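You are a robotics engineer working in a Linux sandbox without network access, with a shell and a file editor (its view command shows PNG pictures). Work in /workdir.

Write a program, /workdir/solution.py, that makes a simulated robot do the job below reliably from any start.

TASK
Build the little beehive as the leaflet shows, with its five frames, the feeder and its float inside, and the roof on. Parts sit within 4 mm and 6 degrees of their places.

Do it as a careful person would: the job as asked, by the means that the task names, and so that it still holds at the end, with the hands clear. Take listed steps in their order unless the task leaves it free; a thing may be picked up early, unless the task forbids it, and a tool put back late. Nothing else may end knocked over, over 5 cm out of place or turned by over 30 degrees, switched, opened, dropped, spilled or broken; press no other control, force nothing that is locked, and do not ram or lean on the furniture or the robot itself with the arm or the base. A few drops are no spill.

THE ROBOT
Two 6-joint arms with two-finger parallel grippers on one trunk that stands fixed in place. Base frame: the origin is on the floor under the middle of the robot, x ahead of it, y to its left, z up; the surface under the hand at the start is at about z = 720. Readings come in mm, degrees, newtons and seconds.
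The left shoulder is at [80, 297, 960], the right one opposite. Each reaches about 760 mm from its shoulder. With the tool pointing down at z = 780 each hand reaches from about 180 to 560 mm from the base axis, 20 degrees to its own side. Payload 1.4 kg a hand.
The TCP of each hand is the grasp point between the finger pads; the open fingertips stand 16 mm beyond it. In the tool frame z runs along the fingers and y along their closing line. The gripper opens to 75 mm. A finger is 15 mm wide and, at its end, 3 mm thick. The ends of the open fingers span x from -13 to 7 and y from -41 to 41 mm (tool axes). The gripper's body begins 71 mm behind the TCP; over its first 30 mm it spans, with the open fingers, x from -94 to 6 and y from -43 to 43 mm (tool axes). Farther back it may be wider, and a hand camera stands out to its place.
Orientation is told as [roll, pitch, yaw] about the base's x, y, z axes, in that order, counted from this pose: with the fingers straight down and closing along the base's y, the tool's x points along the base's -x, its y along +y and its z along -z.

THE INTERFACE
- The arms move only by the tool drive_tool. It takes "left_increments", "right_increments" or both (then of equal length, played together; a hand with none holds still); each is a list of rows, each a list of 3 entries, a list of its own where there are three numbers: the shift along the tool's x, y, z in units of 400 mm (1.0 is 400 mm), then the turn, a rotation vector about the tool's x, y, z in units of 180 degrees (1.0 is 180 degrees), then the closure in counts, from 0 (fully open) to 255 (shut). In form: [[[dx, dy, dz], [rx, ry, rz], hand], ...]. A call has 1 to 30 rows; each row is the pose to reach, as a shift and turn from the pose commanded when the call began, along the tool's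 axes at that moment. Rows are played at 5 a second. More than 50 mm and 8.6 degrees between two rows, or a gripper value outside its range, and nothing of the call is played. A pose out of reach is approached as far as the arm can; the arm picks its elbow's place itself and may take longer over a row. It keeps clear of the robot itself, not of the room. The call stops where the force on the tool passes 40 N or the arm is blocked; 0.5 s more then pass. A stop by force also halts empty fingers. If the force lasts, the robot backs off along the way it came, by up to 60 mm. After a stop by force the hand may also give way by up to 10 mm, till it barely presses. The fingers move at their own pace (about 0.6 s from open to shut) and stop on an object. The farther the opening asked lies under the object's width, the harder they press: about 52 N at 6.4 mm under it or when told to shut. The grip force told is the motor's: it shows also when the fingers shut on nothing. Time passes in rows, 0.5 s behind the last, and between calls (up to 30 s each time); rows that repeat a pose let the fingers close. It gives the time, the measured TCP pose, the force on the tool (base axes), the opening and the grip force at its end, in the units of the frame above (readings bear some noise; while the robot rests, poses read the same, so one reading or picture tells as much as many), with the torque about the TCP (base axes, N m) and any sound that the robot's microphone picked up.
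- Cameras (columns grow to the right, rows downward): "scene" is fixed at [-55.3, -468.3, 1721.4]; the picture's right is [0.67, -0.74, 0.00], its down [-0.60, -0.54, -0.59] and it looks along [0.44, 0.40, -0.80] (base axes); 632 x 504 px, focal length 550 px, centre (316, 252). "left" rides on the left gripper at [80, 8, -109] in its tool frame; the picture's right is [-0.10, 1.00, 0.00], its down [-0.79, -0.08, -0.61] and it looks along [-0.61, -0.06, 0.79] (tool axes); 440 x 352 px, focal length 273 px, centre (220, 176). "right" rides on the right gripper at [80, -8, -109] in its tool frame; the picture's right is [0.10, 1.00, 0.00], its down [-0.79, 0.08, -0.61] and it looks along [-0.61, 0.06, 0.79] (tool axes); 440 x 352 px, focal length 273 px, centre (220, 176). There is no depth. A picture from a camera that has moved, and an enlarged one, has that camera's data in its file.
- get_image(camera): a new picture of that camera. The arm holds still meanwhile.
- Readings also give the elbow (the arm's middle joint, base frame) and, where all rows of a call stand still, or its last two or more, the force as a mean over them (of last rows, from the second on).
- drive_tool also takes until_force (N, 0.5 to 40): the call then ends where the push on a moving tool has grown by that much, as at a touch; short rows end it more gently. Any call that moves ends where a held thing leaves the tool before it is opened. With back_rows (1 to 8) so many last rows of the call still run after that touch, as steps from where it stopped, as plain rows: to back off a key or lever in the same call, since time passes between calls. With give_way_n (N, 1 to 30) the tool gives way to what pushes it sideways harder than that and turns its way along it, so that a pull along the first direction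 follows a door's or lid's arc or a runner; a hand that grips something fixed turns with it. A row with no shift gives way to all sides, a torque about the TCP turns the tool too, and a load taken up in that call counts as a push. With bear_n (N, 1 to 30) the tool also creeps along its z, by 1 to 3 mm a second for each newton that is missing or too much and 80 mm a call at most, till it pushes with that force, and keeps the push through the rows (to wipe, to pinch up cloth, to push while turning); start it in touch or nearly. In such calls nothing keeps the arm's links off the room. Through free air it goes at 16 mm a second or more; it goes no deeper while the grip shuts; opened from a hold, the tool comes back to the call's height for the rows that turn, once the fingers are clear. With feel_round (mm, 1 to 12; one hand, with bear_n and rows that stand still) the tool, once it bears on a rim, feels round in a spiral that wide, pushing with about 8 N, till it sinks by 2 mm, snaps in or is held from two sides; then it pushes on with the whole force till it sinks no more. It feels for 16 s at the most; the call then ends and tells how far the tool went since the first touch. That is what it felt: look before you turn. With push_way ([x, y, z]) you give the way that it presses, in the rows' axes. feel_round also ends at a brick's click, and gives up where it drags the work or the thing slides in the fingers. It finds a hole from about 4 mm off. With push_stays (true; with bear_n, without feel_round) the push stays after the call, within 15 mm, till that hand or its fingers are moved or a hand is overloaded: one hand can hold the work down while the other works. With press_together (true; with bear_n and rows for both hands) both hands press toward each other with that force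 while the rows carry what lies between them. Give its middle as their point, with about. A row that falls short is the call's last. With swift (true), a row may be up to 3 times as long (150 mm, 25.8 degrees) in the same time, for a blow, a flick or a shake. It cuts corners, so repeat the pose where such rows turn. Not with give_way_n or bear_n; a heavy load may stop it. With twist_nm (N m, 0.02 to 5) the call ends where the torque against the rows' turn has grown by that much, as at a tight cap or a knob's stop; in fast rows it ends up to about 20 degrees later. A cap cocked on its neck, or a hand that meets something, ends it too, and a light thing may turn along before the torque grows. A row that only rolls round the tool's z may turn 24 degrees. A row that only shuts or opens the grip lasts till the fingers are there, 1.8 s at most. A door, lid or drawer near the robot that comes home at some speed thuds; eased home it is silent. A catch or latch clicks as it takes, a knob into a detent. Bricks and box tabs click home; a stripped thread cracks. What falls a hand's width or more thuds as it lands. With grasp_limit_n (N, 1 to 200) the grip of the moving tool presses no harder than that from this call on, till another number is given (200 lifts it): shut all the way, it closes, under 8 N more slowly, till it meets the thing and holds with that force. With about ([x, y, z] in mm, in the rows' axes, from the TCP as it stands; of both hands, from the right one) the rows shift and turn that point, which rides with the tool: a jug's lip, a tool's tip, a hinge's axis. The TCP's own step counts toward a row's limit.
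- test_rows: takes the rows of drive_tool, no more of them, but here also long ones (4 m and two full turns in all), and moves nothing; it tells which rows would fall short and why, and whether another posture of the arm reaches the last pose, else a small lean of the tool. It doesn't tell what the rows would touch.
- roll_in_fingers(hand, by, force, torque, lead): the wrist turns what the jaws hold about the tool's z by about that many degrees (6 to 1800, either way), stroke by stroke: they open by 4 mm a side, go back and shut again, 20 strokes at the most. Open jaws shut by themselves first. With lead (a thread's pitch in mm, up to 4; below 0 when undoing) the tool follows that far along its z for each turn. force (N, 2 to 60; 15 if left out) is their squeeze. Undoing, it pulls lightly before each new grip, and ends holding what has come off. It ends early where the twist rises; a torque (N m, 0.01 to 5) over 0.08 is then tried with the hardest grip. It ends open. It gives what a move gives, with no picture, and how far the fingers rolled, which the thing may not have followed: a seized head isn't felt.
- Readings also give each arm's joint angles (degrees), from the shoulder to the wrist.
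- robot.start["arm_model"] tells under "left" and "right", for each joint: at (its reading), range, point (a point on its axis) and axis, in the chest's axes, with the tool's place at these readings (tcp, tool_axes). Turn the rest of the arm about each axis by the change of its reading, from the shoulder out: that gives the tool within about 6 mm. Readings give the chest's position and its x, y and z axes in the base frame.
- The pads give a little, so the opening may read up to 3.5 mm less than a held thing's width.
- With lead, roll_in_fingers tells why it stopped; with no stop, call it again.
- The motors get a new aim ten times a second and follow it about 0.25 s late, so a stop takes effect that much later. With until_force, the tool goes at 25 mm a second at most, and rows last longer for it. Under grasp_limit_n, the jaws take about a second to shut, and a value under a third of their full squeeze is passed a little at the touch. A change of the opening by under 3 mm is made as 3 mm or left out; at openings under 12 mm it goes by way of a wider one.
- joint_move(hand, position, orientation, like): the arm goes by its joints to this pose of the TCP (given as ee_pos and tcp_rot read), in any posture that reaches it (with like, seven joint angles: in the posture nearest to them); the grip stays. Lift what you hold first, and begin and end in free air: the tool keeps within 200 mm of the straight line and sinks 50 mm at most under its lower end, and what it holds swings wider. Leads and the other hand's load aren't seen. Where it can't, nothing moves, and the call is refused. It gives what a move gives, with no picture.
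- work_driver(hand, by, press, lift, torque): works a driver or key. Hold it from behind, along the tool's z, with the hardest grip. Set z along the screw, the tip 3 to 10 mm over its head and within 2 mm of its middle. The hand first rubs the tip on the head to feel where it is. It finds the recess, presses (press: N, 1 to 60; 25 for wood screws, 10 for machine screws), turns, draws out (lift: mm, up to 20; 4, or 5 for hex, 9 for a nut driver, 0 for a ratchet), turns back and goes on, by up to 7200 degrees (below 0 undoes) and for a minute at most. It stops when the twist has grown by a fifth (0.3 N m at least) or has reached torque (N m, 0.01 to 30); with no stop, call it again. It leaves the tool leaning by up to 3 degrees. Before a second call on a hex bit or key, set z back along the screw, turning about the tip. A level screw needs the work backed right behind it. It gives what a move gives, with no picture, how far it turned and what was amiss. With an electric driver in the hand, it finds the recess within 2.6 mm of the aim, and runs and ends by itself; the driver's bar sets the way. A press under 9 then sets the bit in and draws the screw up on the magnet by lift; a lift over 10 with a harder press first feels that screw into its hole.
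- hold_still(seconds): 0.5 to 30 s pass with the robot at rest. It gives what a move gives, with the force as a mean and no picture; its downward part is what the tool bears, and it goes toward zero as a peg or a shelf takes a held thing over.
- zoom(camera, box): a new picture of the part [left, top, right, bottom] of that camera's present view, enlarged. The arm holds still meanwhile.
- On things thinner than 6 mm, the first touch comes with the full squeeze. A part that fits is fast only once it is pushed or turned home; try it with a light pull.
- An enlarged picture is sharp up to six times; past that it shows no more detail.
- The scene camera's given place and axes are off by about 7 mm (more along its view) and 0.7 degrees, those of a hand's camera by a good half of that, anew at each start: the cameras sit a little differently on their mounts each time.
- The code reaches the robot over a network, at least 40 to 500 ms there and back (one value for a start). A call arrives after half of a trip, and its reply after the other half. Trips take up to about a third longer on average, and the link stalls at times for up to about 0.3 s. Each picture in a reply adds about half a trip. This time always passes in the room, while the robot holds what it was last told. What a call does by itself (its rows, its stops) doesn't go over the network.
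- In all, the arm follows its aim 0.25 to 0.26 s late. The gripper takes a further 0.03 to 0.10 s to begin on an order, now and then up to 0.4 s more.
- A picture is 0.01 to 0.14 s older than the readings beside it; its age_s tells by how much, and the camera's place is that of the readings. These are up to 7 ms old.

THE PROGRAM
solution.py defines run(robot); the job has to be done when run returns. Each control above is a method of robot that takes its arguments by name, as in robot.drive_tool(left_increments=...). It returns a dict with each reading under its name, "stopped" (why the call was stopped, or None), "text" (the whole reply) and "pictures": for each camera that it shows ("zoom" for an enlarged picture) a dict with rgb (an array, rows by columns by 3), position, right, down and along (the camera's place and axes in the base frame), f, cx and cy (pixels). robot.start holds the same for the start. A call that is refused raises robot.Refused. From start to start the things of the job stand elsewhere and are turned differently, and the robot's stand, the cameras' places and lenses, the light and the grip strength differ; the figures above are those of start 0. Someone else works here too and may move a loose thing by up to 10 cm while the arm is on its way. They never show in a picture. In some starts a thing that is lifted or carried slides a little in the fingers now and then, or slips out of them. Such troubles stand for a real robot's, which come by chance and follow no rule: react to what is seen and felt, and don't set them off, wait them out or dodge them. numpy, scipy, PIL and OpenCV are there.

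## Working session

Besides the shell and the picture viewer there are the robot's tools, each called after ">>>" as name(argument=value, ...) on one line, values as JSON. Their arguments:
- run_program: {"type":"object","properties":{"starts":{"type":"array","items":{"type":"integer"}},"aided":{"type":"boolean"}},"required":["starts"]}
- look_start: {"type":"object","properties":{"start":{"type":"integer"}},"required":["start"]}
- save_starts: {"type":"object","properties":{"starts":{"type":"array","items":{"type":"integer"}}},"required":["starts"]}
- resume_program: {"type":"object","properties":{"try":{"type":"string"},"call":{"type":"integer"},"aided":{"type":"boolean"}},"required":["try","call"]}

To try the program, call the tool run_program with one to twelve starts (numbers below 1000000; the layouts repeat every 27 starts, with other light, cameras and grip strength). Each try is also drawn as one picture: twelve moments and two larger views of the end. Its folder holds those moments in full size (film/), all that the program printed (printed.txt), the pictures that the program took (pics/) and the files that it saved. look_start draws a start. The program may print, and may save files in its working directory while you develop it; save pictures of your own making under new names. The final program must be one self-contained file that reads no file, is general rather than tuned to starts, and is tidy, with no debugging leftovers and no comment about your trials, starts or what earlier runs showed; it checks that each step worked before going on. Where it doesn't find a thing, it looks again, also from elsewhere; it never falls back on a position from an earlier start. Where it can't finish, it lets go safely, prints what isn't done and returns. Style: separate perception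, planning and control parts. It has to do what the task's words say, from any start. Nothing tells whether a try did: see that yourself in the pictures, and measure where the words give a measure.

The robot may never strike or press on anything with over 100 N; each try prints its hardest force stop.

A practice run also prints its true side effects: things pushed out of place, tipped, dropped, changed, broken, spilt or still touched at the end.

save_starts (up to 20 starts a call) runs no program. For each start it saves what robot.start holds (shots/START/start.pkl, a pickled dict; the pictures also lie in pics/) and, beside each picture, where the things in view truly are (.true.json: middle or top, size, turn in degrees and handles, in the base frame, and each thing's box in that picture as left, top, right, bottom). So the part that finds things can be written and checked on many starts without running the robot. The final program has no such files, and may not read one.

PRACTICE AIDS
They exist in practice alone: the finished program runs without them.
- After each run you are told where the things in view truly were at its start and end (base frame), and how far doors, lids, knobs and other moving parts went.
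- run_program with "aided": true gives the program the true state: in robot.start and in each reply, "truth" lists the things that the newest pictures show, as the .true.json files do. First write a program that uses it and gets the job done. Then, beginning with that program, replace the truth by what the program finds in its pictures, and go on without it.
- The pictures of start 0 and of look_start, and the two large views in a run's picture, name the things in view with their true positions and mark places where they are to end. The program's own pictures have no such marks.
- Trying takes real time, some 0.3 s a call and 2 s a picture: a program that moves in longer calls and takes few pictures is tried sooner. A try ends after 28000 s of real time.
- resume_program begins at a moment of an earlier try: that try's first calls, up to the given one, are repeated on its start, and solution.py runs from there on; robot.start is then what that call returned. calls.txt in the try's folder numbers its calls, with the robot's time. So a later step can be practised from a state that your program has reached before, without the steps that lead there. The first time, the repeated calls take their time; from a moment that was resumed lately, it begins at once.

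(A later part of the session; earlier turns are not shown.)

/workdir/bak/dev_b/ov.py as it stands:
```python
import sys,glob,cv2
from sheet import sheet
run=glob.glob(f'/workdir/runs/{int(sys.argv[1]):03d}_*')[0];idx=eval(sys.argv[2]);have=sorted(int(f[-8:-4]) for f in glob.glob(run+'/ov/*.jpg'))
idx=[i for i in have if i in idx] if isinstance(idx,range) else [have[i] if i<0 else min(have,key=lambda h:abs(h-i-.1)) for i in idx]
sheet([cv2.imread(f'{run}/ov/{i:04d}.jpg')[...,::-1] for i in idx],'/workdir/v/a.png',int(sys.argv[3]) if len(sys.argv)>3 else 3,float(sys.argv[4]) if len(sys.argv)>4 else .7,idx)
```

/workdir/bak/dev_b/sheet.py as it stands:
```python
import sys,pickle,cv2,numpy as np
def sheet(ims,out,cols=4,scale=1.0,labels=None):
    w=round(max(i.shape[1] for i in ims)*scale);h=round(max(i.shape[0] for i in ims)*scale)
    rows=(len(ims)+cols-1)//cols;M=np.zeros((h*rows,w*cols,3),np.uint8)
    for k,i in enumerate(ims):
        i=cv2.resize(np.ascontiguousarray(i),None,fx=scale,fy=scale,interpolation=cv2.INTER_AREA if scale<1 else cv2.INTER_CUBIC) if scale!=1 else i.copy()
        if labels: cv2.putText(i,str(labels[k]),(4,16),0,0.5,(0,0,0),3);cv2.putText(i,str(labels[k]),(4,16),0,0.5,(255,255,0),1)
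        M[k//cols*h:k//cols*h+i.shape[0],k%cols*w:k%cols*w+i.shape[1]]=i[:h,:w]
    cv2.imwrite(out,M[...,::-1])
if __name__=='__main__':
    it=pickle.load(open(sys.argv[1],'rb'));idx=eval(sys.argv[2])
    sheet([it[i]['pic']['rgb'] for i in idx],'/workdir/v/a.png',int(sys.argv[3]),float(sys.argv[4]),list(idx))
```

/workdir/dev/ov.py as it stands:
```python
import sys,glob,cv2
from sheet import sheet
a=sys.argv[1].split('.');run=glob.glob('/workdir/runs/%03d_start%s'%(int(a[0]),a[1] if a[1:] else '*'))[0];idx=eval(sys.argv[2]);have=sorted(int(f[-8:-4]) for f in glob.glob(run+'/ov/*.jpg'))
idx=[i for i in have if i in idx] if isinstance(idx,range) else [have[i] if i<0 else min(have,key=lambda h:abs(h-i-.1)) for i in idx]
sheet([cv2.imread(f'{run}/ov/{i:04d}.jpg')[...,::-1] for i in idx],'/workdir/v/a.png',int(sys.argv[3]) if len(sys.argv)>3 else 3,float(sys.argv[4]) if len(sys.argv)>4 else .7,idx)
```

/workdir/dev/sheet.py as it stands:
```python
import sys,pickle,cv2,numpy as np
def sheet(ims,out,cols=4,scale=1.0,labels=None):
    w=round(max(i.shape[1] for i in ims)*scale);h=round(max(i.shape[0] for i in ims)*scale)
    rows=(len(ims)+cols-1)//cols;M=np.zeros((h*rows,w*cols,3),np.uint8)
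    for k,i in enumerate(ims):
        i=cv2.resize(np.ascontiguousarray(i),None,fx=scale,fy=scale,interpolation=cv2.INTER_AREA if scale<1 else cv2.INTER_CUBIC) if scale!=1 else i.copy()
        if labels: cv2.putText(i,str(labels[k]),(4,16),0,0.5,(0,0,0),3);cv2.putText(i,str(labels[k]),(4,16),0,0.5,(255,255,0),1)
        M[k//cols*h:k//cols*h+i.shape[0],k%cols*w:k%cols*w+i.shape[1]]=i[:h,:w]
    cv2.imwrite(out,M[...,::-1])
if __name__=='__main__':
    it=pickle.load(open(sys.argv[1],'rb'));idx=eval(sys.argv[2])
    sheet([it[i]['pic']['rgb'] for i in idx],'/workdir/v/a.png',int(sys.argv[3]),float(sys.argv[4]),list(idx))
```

View /workdir/v/a.png

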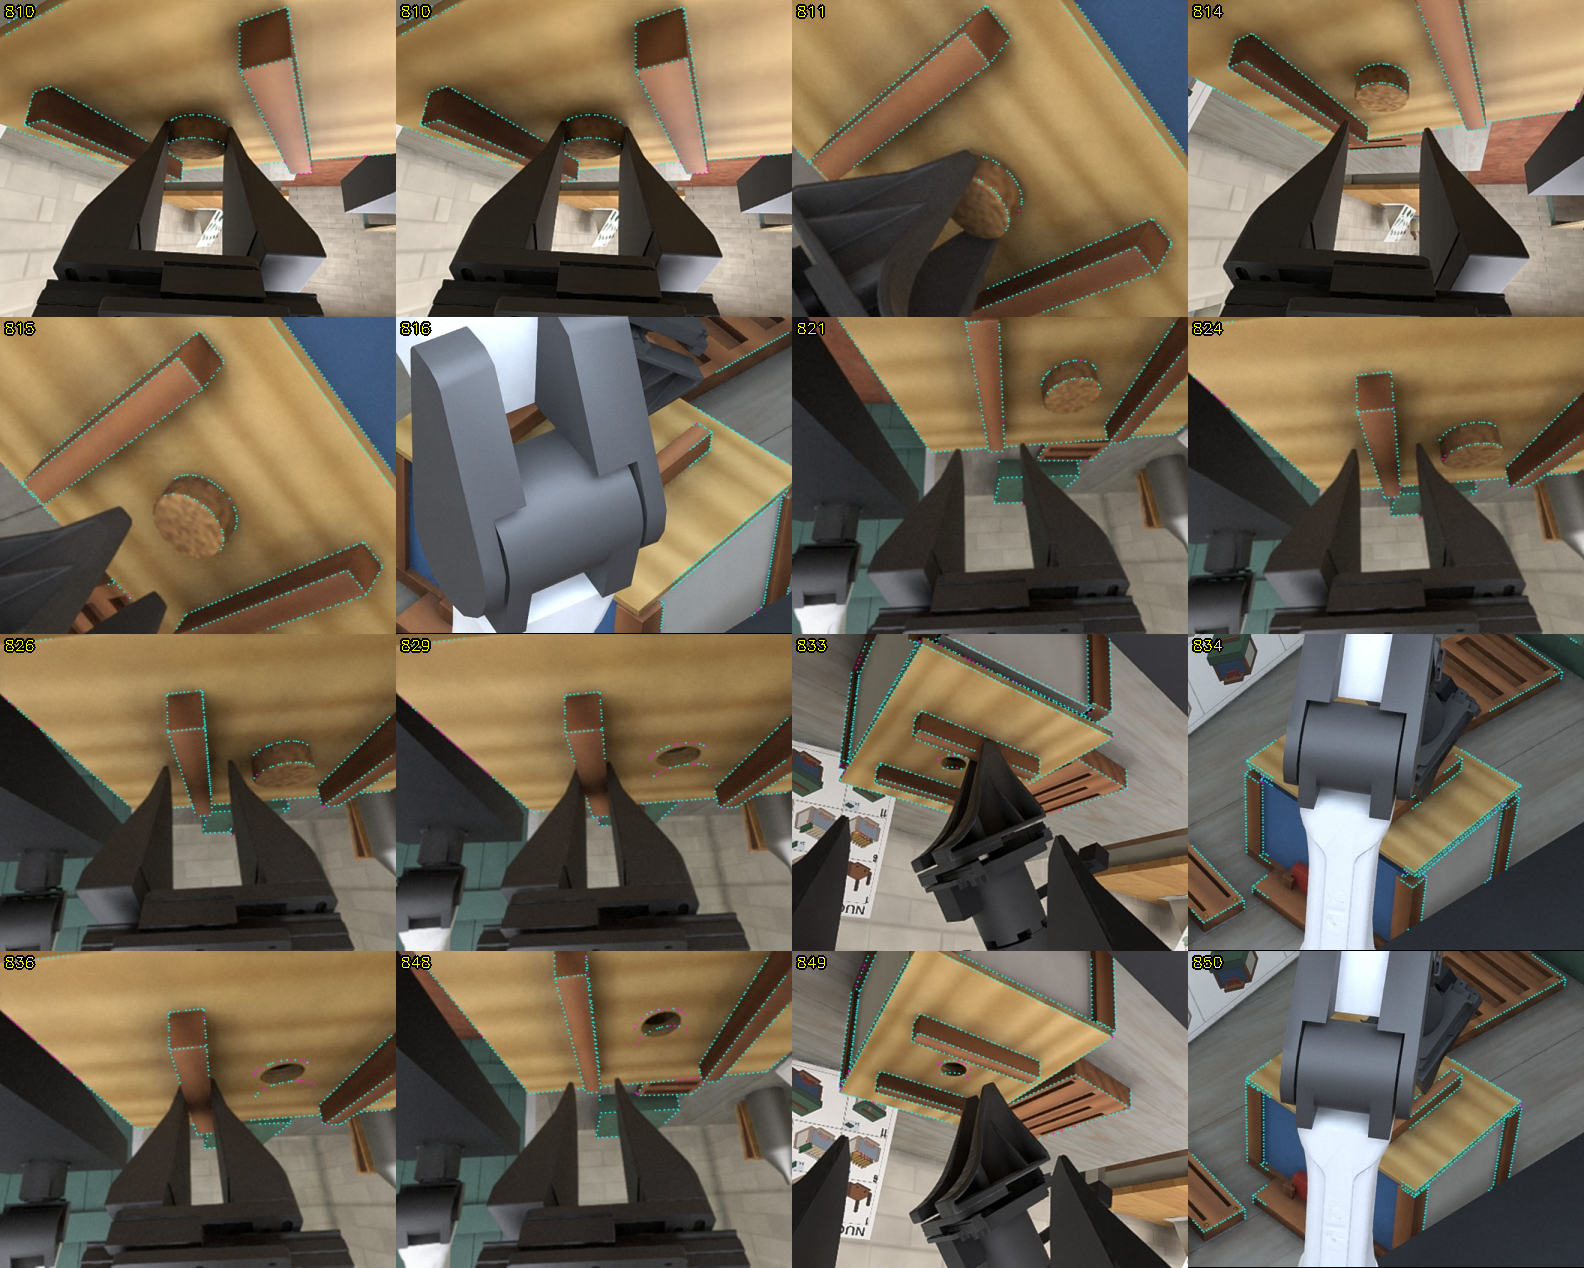

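```bash
cd /workdir; grep -n "ORDER\|within\|crown\|cork" src/m7_steps.py src/m2_shapes.py; python3 - <<'E'
import glob,re
n=0;m=0
for d in sorted(glob.glob('/workdir/runs/0[3-5]*')):
    try: L=open(d+'/log.txt').read().split('\n')
    except: continue
    k=[i for i,l in enumerate(L) if '== cork' in l]
    if not k: continue
    n+=1
    R=L[k[0]:]
    if any('plan crown board' in l for l in R):
        m+=1
        print(d.split('/')[-1],[l for l in R if 'placed' in l or 'plan c' in l or 'TRUE cork' in l][:6])
print(n,m)
E
```

```text
src/m7_steps.py:38:    A part that ends farther from its place than within is set in again.
src/m7_steps.py:41:    def __init__(self, name, grips, place, stroke, rims, guides=(), leeway=(0, 0), entry=None, spins=(0, 180), within=3.3):
src/m7_steps.py:44:        self.entry, self.spins, self.within = place if entry is None else entry, turn("z", spins), within
src/m7_steps.py:60:    steps += [Step("back wall", long_wall, shift(0, LONG_WALL_Y, FLOOR_TOP), 125, [(WALL_HEIGHT, 1)], spins=[0], within=2.0),
src/m7_steps.py:61:              Step("front wall", long_wall, shift(0, -LONG_WALL_Y, FLOOR_TOP) @ back, 125, [(WALL_HEIGHT, 1)], spins=[0], within=2.0)]
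src/m7_steps.py:79:    steps += [Step("crown board", Grips(13.6, 34, battens, (0, -20, 20, -40, 40)), shift(0, 0, POST_TOP - 5), 20, [(5, 1)], within=2.2),
src/m7_steps.py:80:              Step("cork", Grips(34, 50, [shift(0, 0, 15.5)], yaws=range(0, 360, 30), leans=range(-24, 33, 8)), shift(0, 0, POST_TOP - 4.2),
src/m7_steps.py:81:                   40, [(10, 1)], ["crown board"], spins=range(0, 360, 90)),
src/m7_steps.py:82:              Step("roof", Grips(18, 38, [shift(0, 0, 54)]), shift(0, 0, 112.5), 52, [(23, 1.5)], ["crown board"])]
src/m7_steps.py:88:# What hangs in the hive is checked again before the crown board covers it, and so is the board before the roof does.
src/m7_steps.py:89:ORDER = STEPS[:-3] + STEPS[7:-1] + [STEP["crown board"], STEP["roof"]]
src/m7_steps.py:102:    "cork": Grips(34, 48, [shift(0, 0, 14)], yaws=range(0, 360, 15), leans=range(-32, 41, 8), rolls=(0, -10, 10), slant=True),
src/m7_steps.py:103:    "crown board": Grips(13.6, 30, [shift(x, 0, z) @ turn("z", 90) for x in (-50, 50) for z in (17, 21)], (0, -45, 45), leans=(0, 20, 35),
src/m7_steps.py:116:    SHAPES["cork leaning"]: turning_grips(34, 0, 12.5, 12),
src/m7_steps.py:117:    SHAPES["cork on its side"]: turning_grips(34, 3.5, 11, 12),
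src/m7_steps.py:118:    SHAPES["cork upside down"]: turning_grips(24, 0, 15, 8, range(0, 360, 30), [0]),
src/m2_shapes.py:16:    "cork": ((0.21, -0.31, 0.0), (0.24, -0.35, -0.55), 0.065),
src/m2_shapes.py:160:    "crown board": Shape(block(116, 86, (5.2, 11.2), "pine") + mirrored([((43.2, 56.8), (-60, 60), (11.2, 28), "wood")], "x")),
src/m2_shapes.py:161:    "cork": Shape(disc(17, (11, 24), "cork") + disc(12, (0, 11), "cork"), ring(16.8, 23.9) + ring(16.8, 11.3) + ring(11.5, 0.4)),
src/m2_shapes.py:169:SHAPES["cork leaning"] = Toppled(SHAPES["cork"], 60)
src/m2_shapes.py:170:SHAPES["cork on its side"] = Toppled(SHAPES["cork"], 90)
src/m2_shapes.py:171:SHAPES["cork upside down"] = Toppled(SHAPES["cork on its side"], 90)
src/m2_shapes.py:182:    "crown board": ((1, 1, 0.2), (0.1, 0.1, 0.5)), "cork": ((0.7, 0.7, 0.5), (0.5, 0.5, 0.5)), "roof": ((2, 2, 0.5), (0.2, 0.2, 1)),
src/m2_shapes.py:197:SMALL = ("entrance block", "float", "cork")
src/m2_shapes.py:198:LOOSE = ("floor", "roof", "crown board") + SMALL
046_start166 ['655 plan cork left 79', '681 placed -1.1 -2.9 -0.3 -0.6 -0.5 0.1', '681 TRUE cork None', '681 plan crown board left 94', '709 placed 0.1 -0.9 0.2 0.0 -0.0 -0.0', '757 placed -1.4 0.3 -0.1 0.1 0.0 0.1']
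051_start199 ['828 plan cork left 63', '858 placed -2.2 -3.0 0.3 -1.4 0.2 0.4', '858 plan cork left 62', '890 placed -0.4 -3.3 0.5 -1.0 0.0 0.2', '890 TRUE cork None', '890 plan crown board left 86']
051_start223 ['776 plan cork right 23', '816 placed 2.2 1.6 -0.6 -0.4 -0.1 -0.0', '816 TRUE cork None', '816 plan crown board left 14', '850 placed 0.7 -0.5 0.2 -0.1 -0.0 0.4', '896 placed -0.2 -0.4 0.6 0.2 0.2 0.3']
78 3
```

```bash
cd /workdir; sed -n '/== runner 2/,$p' runs/051_start224/log.txt | head -70; cd dev;  OMP_NUM_THREADS=1 python3 ov.py 51.224 "[430,433,435,436,437,438,439,440,441,442,443,444,445,446,449,450]" 4 0.6
```

```text
423 == runner 2 t=1174
423 plan runner 2 left 5
424 watch right 0.59 best 0.59 scene 0.92
430 reach runner 2 0.9 -0.4 0.2 0.2 0.0 -0.0
433 in hand 2.2 1.4 -0.4 -0.1 0.1 0.4 -0.0
434 !! stopped in row 6 (left hand): the held thing left the tool; the commanded pose is now the measured one ['heard: thud']
434 PRINT the runner 2 has slipped out of the fingers
438 choose runner 2 0.40/191 0.47/180 0.41/181
438 NOTE refound runner 2 runner rack 0.4 35.1 16.1 7.8 -0.3 -6.1
438 plan runner 2 left 5
438 watch right 0.59 best 0.47 scene 0.92
444 reach runner 2 -0.4 0.8 -0.5 -0.1 0.2 -0.0
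447 PRINT the fingers didn't shut on the runner 2
448 plan runner 2 left 3
448 watch right 0.59 best 0.47 scene 0.90
453 reach runner 2 -0.4 1.7 -0.9 -1.7 0.2 -0.4
455 reach runner 2 0.3 -0.4 1.5 -0.6 0.1 -0.0
458 PRINT the fingers didn't shut on the runner 2
459 plan runner 2 left 1
459 watch right 0.58 best 0.47 scene 0.90
464 reach runner 2 1.6 0.6 -0.2 -0.5 0.4 -0.2
466 reach runner 2 -0.1 -0.7 0.5 -0.4 0.0 0.1
469 PRINT the fingers didn't shut on the runner 2
470 plan runner 2 left 5
470 watch right 0.59 best 0.47 scene 0.92
475 reach runner 2 -0.9 0.3 -0.6 0.1 -0.3 0.0
478 PRINT the fingers didn't shut on the runner 2
479 plan runner 2 left 3
479 watch right 0.59 best 0.47 scene 0.90
484 reach runner 2 0.3 -0.2 1.2 0.1 0.2 -0.3
487 PRINT the fingers didn't shut on the runner 2
488 plan runner 2 left 1
488 watch right 0.58 best 0.47 scene 0.90
493 reach runner 2 -0.3 -0.0 -0.8 -0.4 0.6 0.1
496 PRINT the fingers didn't shut on the runner 2
497 plan runner 2 left 5
497 watch right 0.59 best 0.47 scene 0.92
502 reach runner 2 -0.6 -0.0 -0.3 -0.0 -0.4 0.2
505 PRINT the fingers didn't shut on the runner 2
506 Traceback (most recent call last):
  File "/workdir/dev/lab.py", line 110, in main
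    try: B.do(s)
         ~~~~^^^
  File "/workdir/src/mc_build.py", line 360, in do
    raise Trouble(f"the {step.name} isn't in its place")
m9_hand.Trouble: the runner 2 isn't in its place

506 == failed t=1328
```

View /workdir/v/a.png

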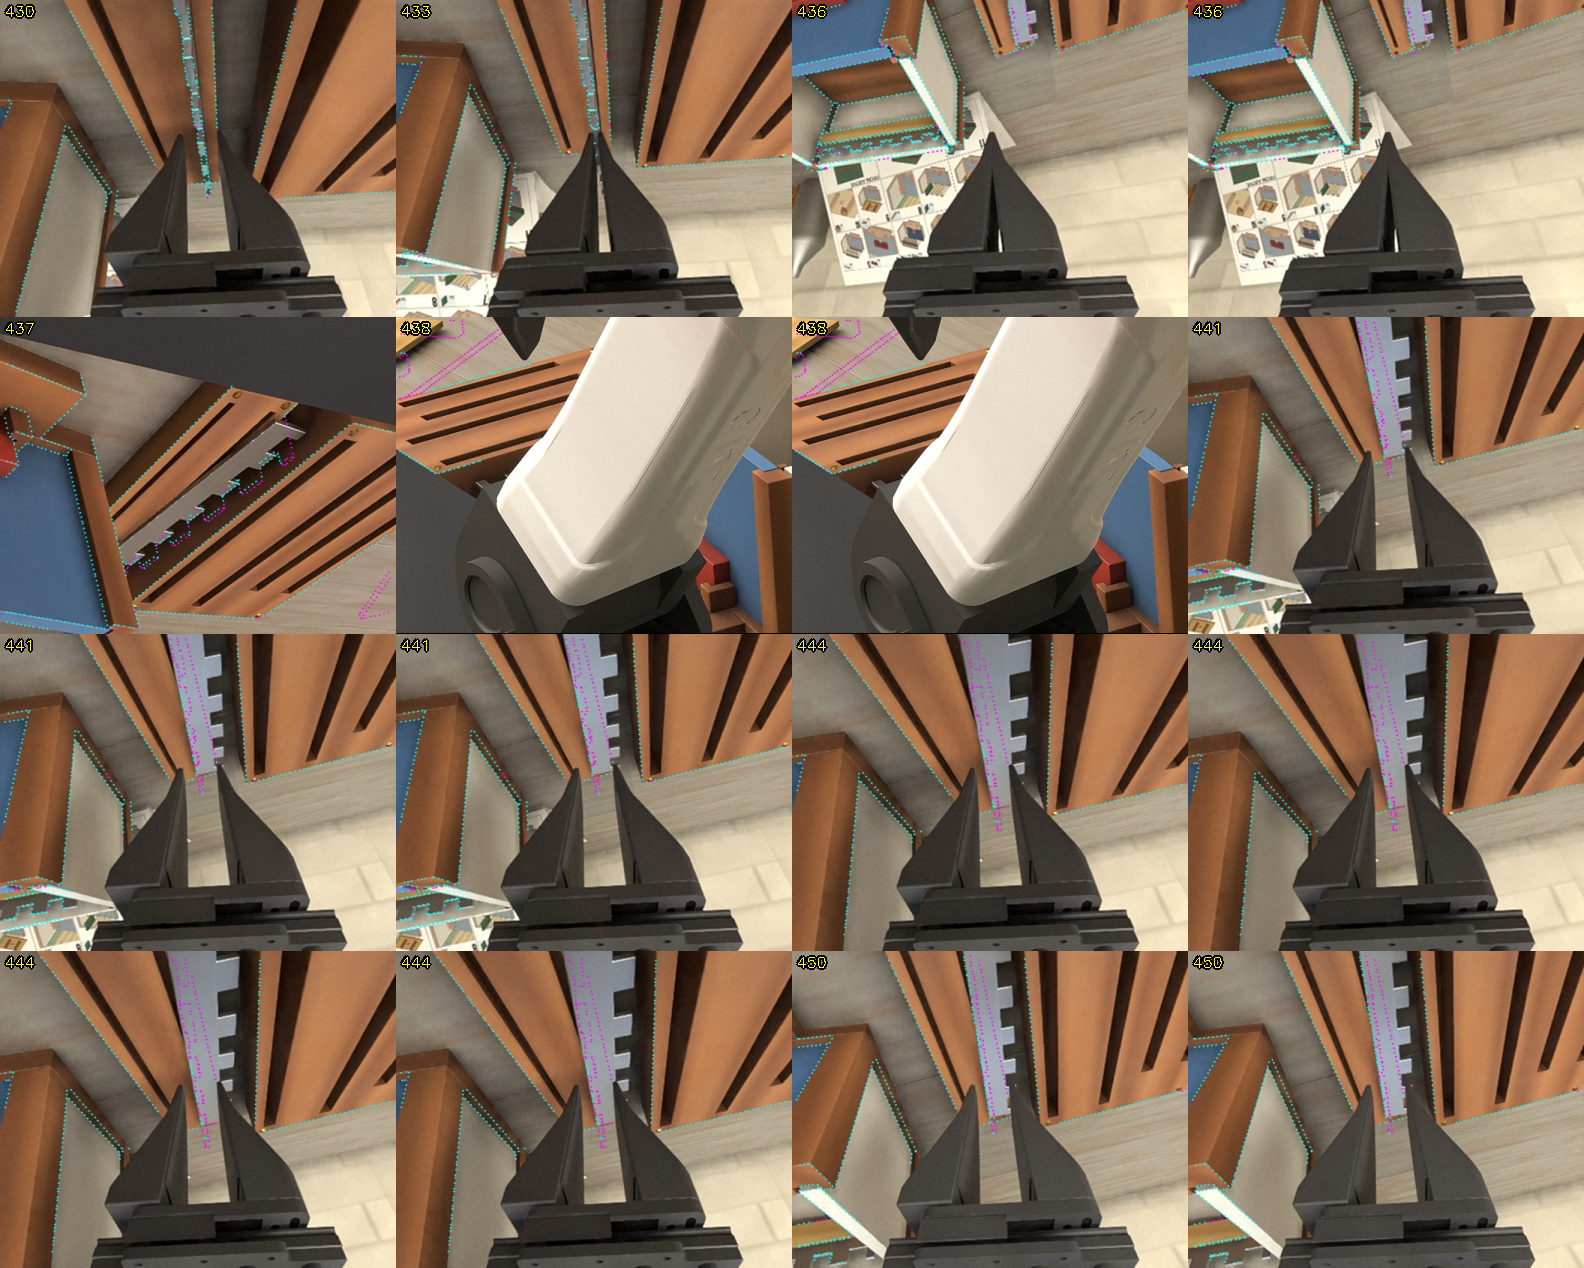

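```bash
cd /workdir; sed -n '/== cork/,$p' runs/051_start199/log.txt | head -90; sed -n '/== cork/,$p' runs/046_start166/log.txt | head -40
```

```text
828 == cork t=2278
828 plan cork left 63
828 watch right 1.24 best 0.99 scene 3.72
834 reach cork -0.7 1.0 -0.4 0.2 0.1 0.2
837 in hand 31.6 0.1 0.1 -0.3 -0.1 -1.2 0.0
846 align 0.3 -0.0 -0.3 -0.2 -0.1 0.2 0.20
850 pushed -1.3 -1.2 3.5 -1.2 1.8 0.2
854 down -1.2 -1.4 -0.3 -0.5 1.0 0.3
858 choose cork 0.90/70 0.90/75
858 placed -2.2 -3.0 0.3 -1.4 0.2 0.4
858 plan cork left 62
858 watch right 1.23 best 0.98 scene 3.64
864 reach cork 0.7 0.6 -2.3 -0.1 0.5 -0.1
866 reach cork -1.1 0.3 -0.2 -0.2 -0.2 0.1
869 in hand 31.8 -0.4 0.4 -0.8 0.0 0.8 -0.0
878 align -0.2 0.8 -0.3 -0.1 -0.2 -0.1 0.19
882 pushed -1.0 -1.5 1.0 0.2 -0.5 -0.0
886 down 0.4 -0.7 0.5 0.0 0.0 -0.1
890 choose cork 0.88/70 0.87/72
890 placed -0.4 -3.3 0.5 -1.0 0.0 0.2
890 TRUE cork None
890 plan crown board left 86
890 watch right 0.40 best 0.32 scene 1.42
896 reach crown board -0.2 -0.3 -0.3 -0.1 -0.0 0.2
897 !!  ['heard: thud']
899 in hand 13.5 0.6 -0.1 0.3 0.1 -0.0 0.2
907 align 1.1 0.7 1.4 0.2 -0.1 -0.1 0.23
910 align 0.1 0.2 0.1 0.2 -0.1 -0.1 0.23
913 pushed -1.0 -0.4 0.8 -0.0 0.1 -0.3
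916 down -0.9 -0.4 0.8 -0.0 0.1 -0.2
920 choose crown board 0.87/909 0.87/904
920 placed -0.5 -0.3 1.1 -0.1 -0.0 -0.2
920 == roof t=2479
920 plan roof right 7
922 watch left 0.35 best 0.34 scene 1.46
928 reach roof -0.9 0.3 -1.5 0.1 -0.1 -0.3
930 reach roof 0.4 0.5 -1.3 0.1 -0.0 -0.2
933 in hand 17.8 1.7 0.2 -2.0 0.1 -0.1 -0.2
941 align 1.0 -1.4 -0.9 -0.1 0.2 -0.2 0.36
944 align -0.3 -2.1 -1.3 -0.2 0.3 -0.2 0.34
947 align -1.3 -0.7 -0.3 -0.2 0.2 -0.0 0.33
950 pushed 0.5 0.4 15.9 -0.1 0.1 -0.0
953 align 0.4 -0.1 0.6 -0.3 -0.1 -0.0 0.36
956 down 0.7 -0.1 -0.8 -0.1 -0.3 0.1
960 choose roof 0.85/704 0.86/704
960 placed 0.3 1.4 0.8 -0.0 -0.1 -0.1
960 TRUE roof None
655 == cork t=2223
655 plan cork left 79
662 reach cork -0.3 -0.2 -0.0 0.2 -0.0 0.1
665 in hand 32.2 -0.4 0.1 0.0 0.1 1.0 -0.0
672 align -0.2 0.6 -0.5 -0.2 0.2 0.3 0.26
675 pushed -0.6 -0.3 1.2 -1.1 0.2 0.4
678 down -0.7 -1.0 -0.3 -1.4 -0.1 0.2
681 choose cork 0.93/69 0.93/69
681 placed -1.1 -2.9 -0.3 -0.6 -0.5 0.1
681 TRUE cork None
681 plan crown board left 94
682 watch right 0.33 best 0.33 scene 0.63
688 reach crown board -0.4 0.4 -0.6 -0.1 -0.1 -0.1
691 in hand 13.7 0.4 0.2 0.5 0.1 0.1 -0.2
699 align -0.4 0.8 0.9 0.2 -0.0 -0.1 0.23
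702 pushed 0.0 -0.8 0.3 0.0 0.0 -0.0
705 down 0.0 -0.9 0.2 0.0 0.0 -0.1
709 choose crown board 0.89/1100 0.89/1126
709 placed 0.1 -0.9 0.2 0.0 -0.0 -0.0
709 == roof t=2405
709 plan roof right 15
711 watch left 0.35 best 0.32 scene 1.25
717 reach roof 2.1 1.4 -2.6 0.0 0.0 0.1
719 reach roof 0.4 1.6 -0.5 -0.1 -0.0 -0.0
721 reach roof -0.1 0.1 -0.0 -0.2 -0.1 -0.0
724 in hand 17.9 -0.1 0.2 0.2 -0.0 -0.0 0.1
732 align 2.1 -0.4 1.3 -0.1 -0.5 0.2 0.40
735 align 2.8 -0.1 -3.2 -0.0 -0.5 -0.2 0.38
738 align 0.5 0.6 1.2 0.0 -0.1 -0.0 0.38
741 pushed -0.2 1.8 17.2 0.1 0.1 -0.1
744 align -1.0 0.8 1.0 -0.1 -0.1 -0.1 0.46
747 align 0.4 -0.9 -3.4 -0.3 -0.2 -0.0 0.43
750 align -0.3 -0.3 0.5 -0.1 -0.0 -0.0 0.43
753 down -0.7 0.1 0.5 0.1 0.2 0.0
757 choose roof 0.88/627 0.88/629
757 placed -1.4 0.3 -0.1 0.1 0.0 0.1
757 TRUE roof None
```

View /workdir/runs/051_start199/film.png

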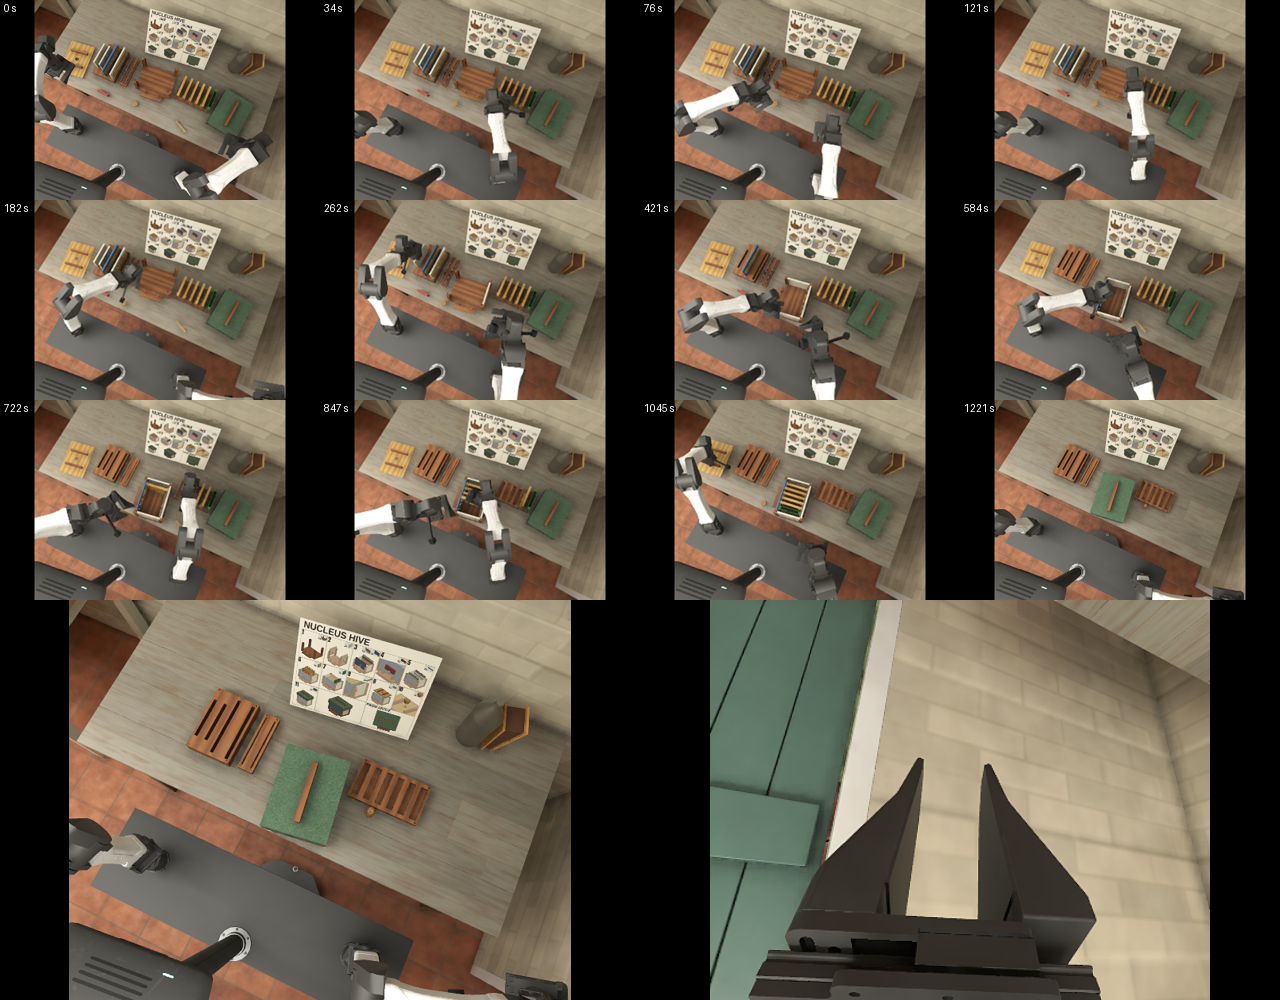

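```bash
cd /workdir; sed -n '/^89[0-9] /p' runs/051_start199/looks.txt | cut -c1-200; sed -n '/^6[89][0-9] /p' runs/046_start166/looks.txt | cut -c1-200; cd dev;  OMP_NUM_THREADS=1 python3 ov.py 51.199 "[893,896,899,902,903,904]" 3 0.75; cat ../src/m7_steps.py | sed -n 1,125p
```

```text
890 scene camera 2481 frame rack:0.89/40 floor:0.90/136 crown board:0.83/363
891 drive left 3 [402.1, 7.0, 917.2] [-1.0, 0.5, -1.6] 33.8  []
892 drive left 7 [353.9, 0.2, 921.3] [-2.1, 1.3, -1.5] 33.8  []
893 left camera 273 frame rack:0.87/16 roof:0.82/70 crown board:0.81/267 cork:0.88/28
894 drive left 2 [351.5, -1.4, 909.2] [0.9, 0.6, 1.7] 33.8  []
895 drive left 5 [352.1, -1.4, 881.0] [-0.1, -0.5, 1.6] 33.8  []
896 left camera 273 roof:0.83/42 crown board:0.84/258 cork:0.85/26
897 drive left 3 [352.4, -1.3, 880.2] [-1.8, 2.0, 0.2] 13.5  ['heard: thud']
898 drive left 9 [351.5, 0.3, 914.2] [-0.5, -0.5, -4.3] 13.5  []
899 left camera 273 roof:0.59/48 crown board:0.84/245 cork:0.49/26
680 left camera 273 crown board:0.90/301 cork:0.93/27
681 scene camera 3079 floor:0.80/121 crown board:0.82/537 entrance block:0.88/48 cork:0.93/42
682 drive right 24 [245.8, -37.3, 1005.4] [0.2, 2.6, 1.8] 75.0  []
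683 drive left 3 [388.1, 131.5, 913.4] [0.9, -0.2, -0.7] 34.2  []
684 drive left 2 [395.5, 182.5, 917.5] [-0.2, 1.2, -1.2] 34.2  []
685 left camera 273 wall rack:0.92/12 runner rack:0.70/21 crown board:0.89/234 cork:0.92/28
686 drive left 2 [395.7, 182.8, 904.0] [-0.7, -0.2, 1.4] 34.2  []
687 drive left 5 [396.4, 183.2, 877.3] [0.1, 0.4, 1.2] 34.2  []
688 left camera 273 wall rack:0.94/6 runner rack:0.60/12 crown board:0.85/246 cork:0.93/29
689 drive left 3 [396.0, 183.6, 875.8] [-2.9, 0.6, -0.2] 13.7  []
690 drive left 8 [395.1, 187.0, 911.4] [1.4, 1.5, -3.2] 13.7  []
691 left camera 273 wall rack:0.85/14 crown board:0.86/224 cork:0.91/30
692 drive left 1 [391.6, 185.7, 892.7] [2.9, -0.3, -1.6] 13.7  []
693 drive left 2 [391.7, 185.2, 889.2] [1.2, -0.8, -0.7] 13.7  []
694 left camera 273 wall rack:0.92/10 crown board:0.86/224 cork:0.92/30
695 right camera 485 wall rack:0.88/22 front wall:0.73/23 end wall 1:0.58/60 runner rack:0.81/14 floor:0.83/157 crown board:0.85/417 entrance block:0.86/61 cork:0.89/21
696 scene camera 1673 wall rack:0.93/25 front wall:0.64/6 end wall 1:0.61/76 runner rack:0.91/16 frame rack:0.89/59 floor:0.85/145 crown board:0.86/389 cork:0.93/23
697 drive left 4 [393.8, 184.2, 885.0] [-0.1, -0.3, -0.2] 13.7  []
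698 left camera 273 wall rack:0.90/7 crown board:0.87/234 cork:0.92/30
699 right camera 493 wall rack:0.64/36 front wall:0.84/14 end wall 1:0.51/40 runner rack:0.82/16 floor:0.83/146 crown board:0.85/419 entrance block:0.87/62 cork:0.91/19
from m6_plan import *

# ======================================================================================
# Planning 2: the leaflet's steps, and which hand takes a part how
# ======================================================================================


class Grips:
    """Ways to hold a thing, as tool poses in its axes, each with a cost in degrees of slack.

    With a skew the open hand comes in rolled and turned by that much, and the thing yields as the fingers shut.
    With slant the hand comes and leaves along its fingers, else from straight above.
    A spot marks the middle of the fingertips; with shallow, their lowest corner.
    """

    def __init__(self, width, opening, spots, offsets=(0,), yaws=(0, 180), leans=(-20, -10, 0, 8, 16, 24, 32, 40),
                 rolls=(0,), turns=(0,), slant=False, shallow=False):
        self.width, self.opening, self.shut, self.slant = width, opening, width - 1.4, slant
        self.held, self.open, self.costs = [], [], []
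        for spot, offset, yaw, lean, roll, twist in itertools.product(spots, offsets, yaws, leans, rolls, turns):
            place = spot @ shift(offset, 0, shallow * 6.5 * abs(np.sin(lean * DEG))) @ turn("z", yaw)
            tool = turn("y", -lean) @ DOWN @ shift(0, 0, -16)
            self.held.append(place @ tool)
            self.open.append(place @ turn("z", twist) @ turn("x", roll) @ tool)
            self.costs.append(0.06 * abs(offset) + 0.05 * abs(lean) + 0.4 * abs(roll) + 0.2 * abs(twist))
        self.held, self.open, self.costs = np.array(self.held), np.array(self.open), np.array(self.costs)

    def back(self, tool, distance):
        return tool @ shift(0, 0, -distance) if self.slant else lifted(tool, distance)


class Step:
    """A part, its place in the hive's axes, and its way in.

    The part comes down from stroke above its entry, where it is let go. Rims are the heights above the entry
    at which it meets a narrow opening, each with how exactly it must stand there; guides are the parts that make up
    that opening, and leeway (along the hive's x and y) is how much of their offset the part can make up for.
    A part that ends farther from its place than within is set in again.
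    """

    def __init__(self, name, grips, place, stroke, rims, guides=(), leeway=(0, 0), entry=None, spins=(0, 180), within=3.3):
        self.name, self.grips, self.place, self.stroke, self.rims = name, grips, place, stroke, rims
        self.guides, self.leeway = guides, np.array(leeway)
        self.entry, self.spins, self.within = place if entry is None else entry, turn("z", spins), within

    def fitting(self):
        """For each spin and grip: whether the hand has room in the hive as built so far."""
        built = [(SHAPES["floor"], np.eye(4))] + [(SHAPES[KIND[step.name]], step.place) for step in STEPS[:STEPS.index(self)]]
        hand = hand_points(self.grips.shut)
        return np.array([[clearance(moved(self.entry @ spin @ tool, hand), built, 2) > -0.8 for tool in self.grips.held] for spin in self.spins])


def leaflet():
    across, back = turn("z", 90), turn("z", 180)
    end_wall = Grips(10, 28, [shift(0, 0, 95)], (0, -20, 20))
    long_wall = Grips(10, 28, [shift(0, 0, 96)], (0, -25, 25, -50, 50))
    steps = [Step(f"end wall {k + 1}", end_wall, shift(x, 0, FLOOR_TOP) @ across, 125, [(WALL_HEIGHT, 1)])
             for k, x in enumerate((END_WALL_X, -END_WALL_X))]
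    steps += [Step("back wall", long_wall, shift(0, LONG_WALL_Y, FLOOR_TOP), 125, [(WALL_HEIGHT, 1)], spins=[0], within=2.0),
              Step("front wall", long_wall, shift(0, -LONG_WALL_Y, FLOOR_TOP) @ back, 125, [(WALL_HEIGHT, 1)], spins=[0], within=2.0)]
    # There is no room for a finger between block and wall, so the block goes in leaning and rights itself.
    steps += [Step("entrance block", Grips(12, 32, [shift(0, 0, 21)], (0, -15, 15), leans=range(-32, 33, 8)), shift(0, -88.4, FLOOR_TOP),
                   25, [(6, 0.6)], entry=shift(0, -87.2, 26.8) @ turn("x", 26))]
    # A finger has hardly room between runner and wall, so the runner is let go just above its seat.
    runner, drop = Grips(3.8, 20, [shift(0, 0, 24)], (0, -30, 30), leans=(-16, -8, 0, 8, 16, 24, 32)), 2.5
    for k, (wall, y) in enumerate((("back wall", LONG_WALL_Y - SLOT_Y), ("front wall", SLOT_Y - LONG_WALL_Y))):
        place = shift(0, y, FLOOR_TOP + SLOT_BOTTOM)
        steps += [Step(f"runner {k + 1}", runner, place, 45, [(LEDGE_TOP - SLOT_BOTTOM - drop, 1)], [wall], (0.3, 0), lifted(place, drop))]
    hung = FLOOR_TOP + SLOT_BOTTOM + NOTCH_BOTTOM - LUG_BOTTOM
    hanging = {"stroke": 114, "rims": [(FLOOR_TOP + LEDGE_TOP - hung, 2), (10, 1)], "guides": ["runner 1", "runner 2"], "leeway": (0.3, 0)}
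    frame = Grips(14, 26, [shift(0, 0, 83)], (0, -15, 15))
    steps += [Step(f"frame {k + 1}", frame, shift(30 * k - 75, 0, hung) @ across, **hanging) for k in range(5)]
    steps += [Step("feeder", Grips(22, 34, [shift(0, 0, 80)], (0, -15, 15)), shift(75, 0, hung) @ across, **hanging)]
    # The fingers don't fit into the feeder, so the float is let go with its foot just inside the mouth.
    stick = Grips(12, 32, [shift(0, 0, 6.5)], (0, -20, 20), leans=range(-32, 33, 8), shallow=True)
    steps += [Step("float", stick, shift(75, 0, hung + 4.6) @ across, 28, [], ["feeder"], (0.5, 2), shift(75, 0, hung + 90.6) @ across)]
    battens = [shift(x, 0, 16) @ across for x in (-50, 50)]
    steps += [Step("crown board", Grips(13.6, 34, battens, (0, -20, 20, -40, 40)), shift(0, 0, POST_TOP - 5), 20, [(5, 1)], within=2.2),
              Step("cork", Grips(34, 50, [shift(0, 0, 15.5)], yaws=range(0, 360, 30), leans=range(-24, 33, 8)), shift(0, 0, POST_TOP - 4.2),
                   40, [(10, 1)], ["crown board"], spins=range(0, 360, 90)),
              Step("roof", Grips(18, 38, [shift(0, 0, 54)]), shift(0, 0, 112.5), 52, [(23, 1.5)], ["crown board"])]
    return steps


STEPS = leaflet()
STEP = {step.name: step for step in STEPS}
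# What hangs in the hive is checked again before the crown board covers it, and so is the board before the roof does.
ORDER = STEPS[:-3] + STEPS[7:-1] + [STEP["crown board"], STEP["roof"]]
HOVER, LEAST_SLACK = 40.0, 2.0
SWAY = 45.0  # the hand needs room this far along a leaning part's axis, at the same height, to push the part upright

# Where the shut fingertips stand beside a runner's teeth, and the gap that they leave to them.
BESIDE_RUNNER, RUNNER_GAP = Grips(0, 0, [shift(0, y, 24) for y in (-10, 10)], (0, -30, 30), leans=range(-16, 33, 8)), 4.0

# Grips that need only bring a part to a better spot on the bench.
ROUGH_GRIPS = {
    "entrance block": Grips(12, 38, [shift(0, 0, 16)], (0, -28, 28), leans=range(-30, 31, 15),
                            rolls=(0, -12, 12, -24, 24), turns=(0, -25, 25), slant=True),
    "float": Grips(12, 34, [shift(0, 0, 6.5)], (0, -20, 20, -38, 38), leans=range(-30, 31, 15),
                   rolls=(0, -10, 10, -18, 18), turns=(0, -25, 25), slant=True),
    "cork": Grips(34, 48, [shift(0, 0, 14)], yaws=range(0, 360, 15), leans=range(-32, 41, 8), rolls=(0, -10, 10), slant=True),
    "crown board": Grips(13.6, 30, [shift(x, 0, z) @ turn("z", 90) for x in (-50, 50) for z in (17, 21)], (0, -45, 45), leans=(0, 20, 35),
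                         rolls=(0, -13, 13, -26, 26), turns=(0, -15, 15)),
    "roof": Grips(18, 38, [shift(0, 0, z) for z in (55, 59)], leans=(0, 20, 35), rolls=(0, -10, 10, -20, 20), turns=(0, -15, 15)),
}


def turning_grips(width, x, z, roll, yaws=(0, 180), turns=(0, -25, 25)):
    """Grips near the edge of a toppled part that stays on top; the hand leans one way to take it, the other way to set it down."""
    return Grips(width, width + 22, [shift(x, 0, z)], yaws=yaws, leans=range(-55, 56, 5), rolls=(0, -roll, roll), turns=turns,
                 slant=True, shallow=True)


TURNING_GRIPS = {
    SHAPES["cork leaning"]: turning_grips(34, 0, 12.5, 12),
    SHAPES["cork on its side"]: turning_grips(34, 3.5, 11, 12),
    SHAPES["cork upside down"]: turning_grips(24, 0, 15, 8, range(0, 360, 30), [0]),
    SHAPES["entrance block on end"]: turning_grips(12, 2, 58, 12),
    SHAPES["entrance block upside down"]: turning_grips(12, 22, 13, 20),
    SHAPES["entrance block on its side"]: turning_grips(30, 24, 4.5, 6),
}


def slack_over(arm, tools, rise):
```

View /workdir/v/a.png

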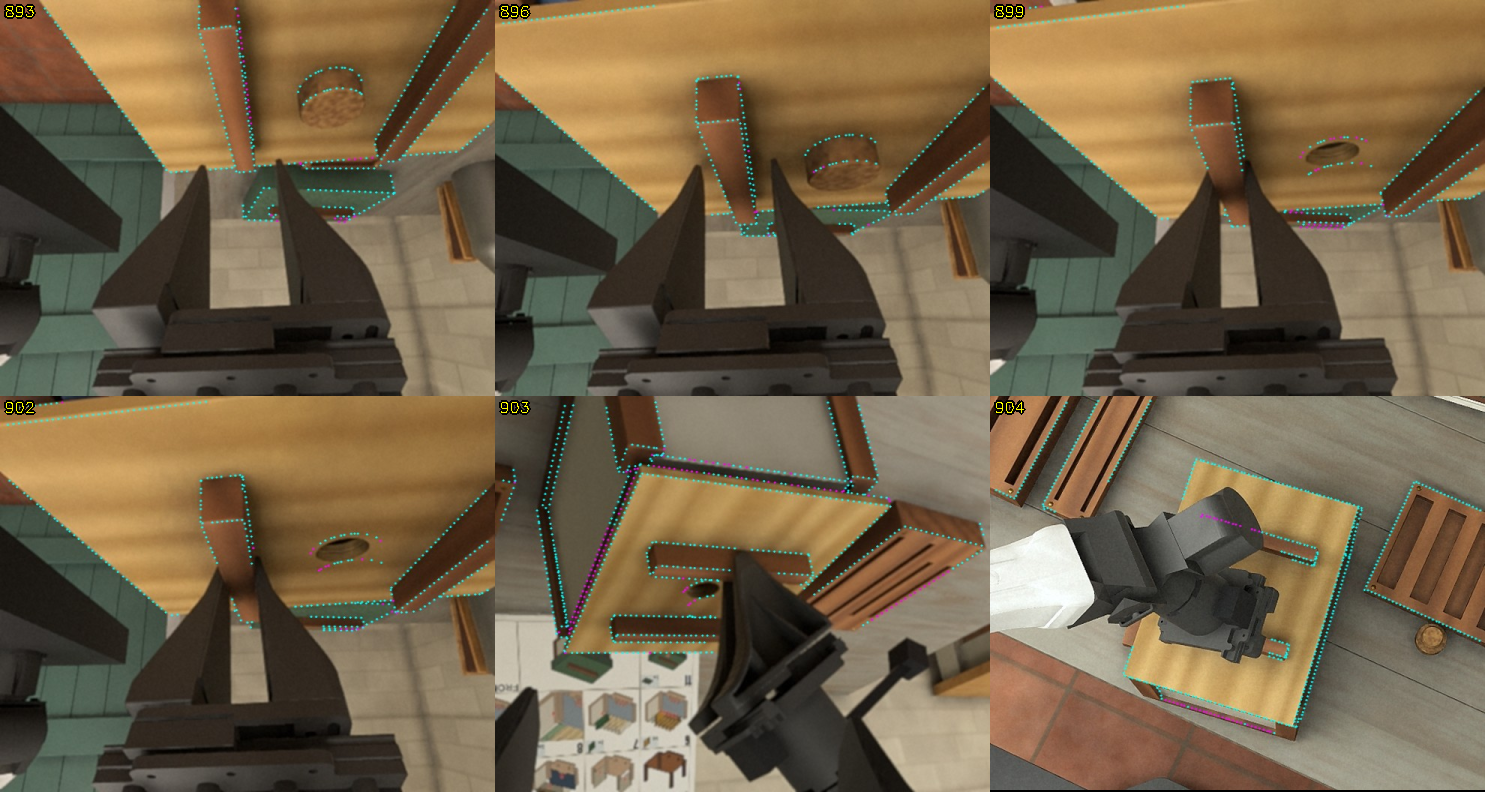

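```bash
cd /workdir; python3 - <<'E'
import glob,re
n=0;rows=[]
for d in sorted(glob.glob('/workdir/runs/0[2-5]*')):
    try: L=open(d+'/log.txt').read().split('\n')
    except: continue
    if not any('== end wall 1' in l for l in L): continue
    n+=1
    for i,l in enumerate(L):
        if 'slipped out' in l and 'PRINT' in l:
            name=l.split('the ')[1].split(' has')[0]
            prev=[x for x in L[max(0,i-4):i]]
            stage=next((x.split()[1] for x in reversed(L[:i]) if x.split()[1] in('reach','in','align','pushed','down','felt','crept')),'')
            ref=next((x for x in L[i:i+14] if 'refound' in x),'')
            ok=any(('TRUE '+name) in x for x in L[i:])
            print(d.split('/')[-1],name,'|',stage,'|',re.sub(r'.*row (\d+).*',r'row \1',prev[-1])[:12],'|',ref[17:90],'|',ok)
print(n)
E
```

```text
027_start10 front wall | in | row 3 | front wall wall rack -15.8 53.6 22.5 -0.2 8.8 -0.0 | True
027_start10 float | in | row 6 | float None 331.9 -209.2 722.3 -2.2 -1.3 67.7 | True
028_start12 runner 2 | reach | row 9 | runner 2 runner rack 1.0 33.1 6.2 -0.6 -1.2 -0.1 | True
028_start27 back wall | reach | row 9 | back wall wall rack 1.0 -0.1 8.1 -0.2 0.0 -0.1 | True
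028_start27 roof | in | row 3 | roof None 427.2 -360.0 720.1 -0.1 -0.0 111.5 | True
028_start29 float | in | row 10 | float None 383.2 -120.3 720.0 -0.0 0.0 91.8 | True
028_start29 crown board | in | row 4 | crown board None 503.5 762.2 716.3 1.4 6.4 155.6 | True
028_start34 runner 2 | reach | row 9 | runner 2 runner rack -0.0 32.8 8.1 -7.5 -0.0 -0.1 | True
028_start34 float | in | row 5 | float None 278.9 -303.3 720.3 -1.4 -0.5 72.8 | True
028_start6 runner 1 | reach | row 9 | runner 1 runner rack 6.6 -0.0 10.4 -0.4 -4.7 -0.3 | True
031_start54 frame 4 | reach | row 9 | frame 4 frame rack -13.8 -120.2 13.0 -0.1 5.8 -0.4 | True
031_start58 crown board | in | row 4 | crown board None 457.2 723.9 719.9 -0.0 -0.0 159.5 | True
031_start60 feeder | in | row 4 |  | False
034_start83 end wall 2 | reach | row 9 | end wall 2 wall rack -0.7 127.5 7.9 -0.2 0.1 0.2 | True
034_start83 runner 2 | reach | row 9 | runner 2 runner rack -0.7 32.9 8.4 0.2 -0.0 -0.0 | True
034_start93 crown board | in | row 4 | crown board None 342.5 698.3 720.0 -0.0 -0.0 -160.7 | True
041_start108 runner 2 | reach | row 9 | runner 2 runner rack 0.5 32.9 7.2 -0.1 -0.2 0.0 | True
041_start119 runner 2 | reach | row 9 | runner 2 runner rack 0.2 33.2 7.4 0.4 0.0 0.0 | True
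041_start119 roof | in | row 5 | roof None 401.2 -457.5 719.9 -0.0 0.0 66.0 | True
044_start141 back wall | reach | row 9 | back wall wall rack 0.9 0.1 8.1 -0.1 0.0 0.0 | True
046_start167 cork | in | row 7 | cork None 493.0 -66.0 720.0 -0.0 -0.0 -1.8 | True
046_start173 frame 3 | reach | 416 reach fr | frame 3 frame rack -14.6 -78.4 14.3 0.1 6.1 -0.7 | True
046_start175 runner 1 | reach | row 9 | runner 1 runner rack 0.0 0.5 7.3 0.4 0.4 0.0 | True
046_start175 runner 2 | reach | row 9 | runner 2 runner rack -0.3 33.6 7.3 -1.1 -0.1 0.1 | True
047_start167 cork | in | row 7 |  | False
050_start168 frame 5 | reach | row 9 | frame 5 frame rack -0.8 -160.8 7.7 -0.1 -0.0 -0.1 | True
050_start218 runner 1 | reach | row 9 | runner 1 runner rack 0.0 0.4 7.8 -0.6 -0.0 0.1 | True
051_start224 runner 2 | in | row 6 | runner 2 runner rack 0.4 35.1 16.1 7.8 -0.3 -6.1 | False
111
```

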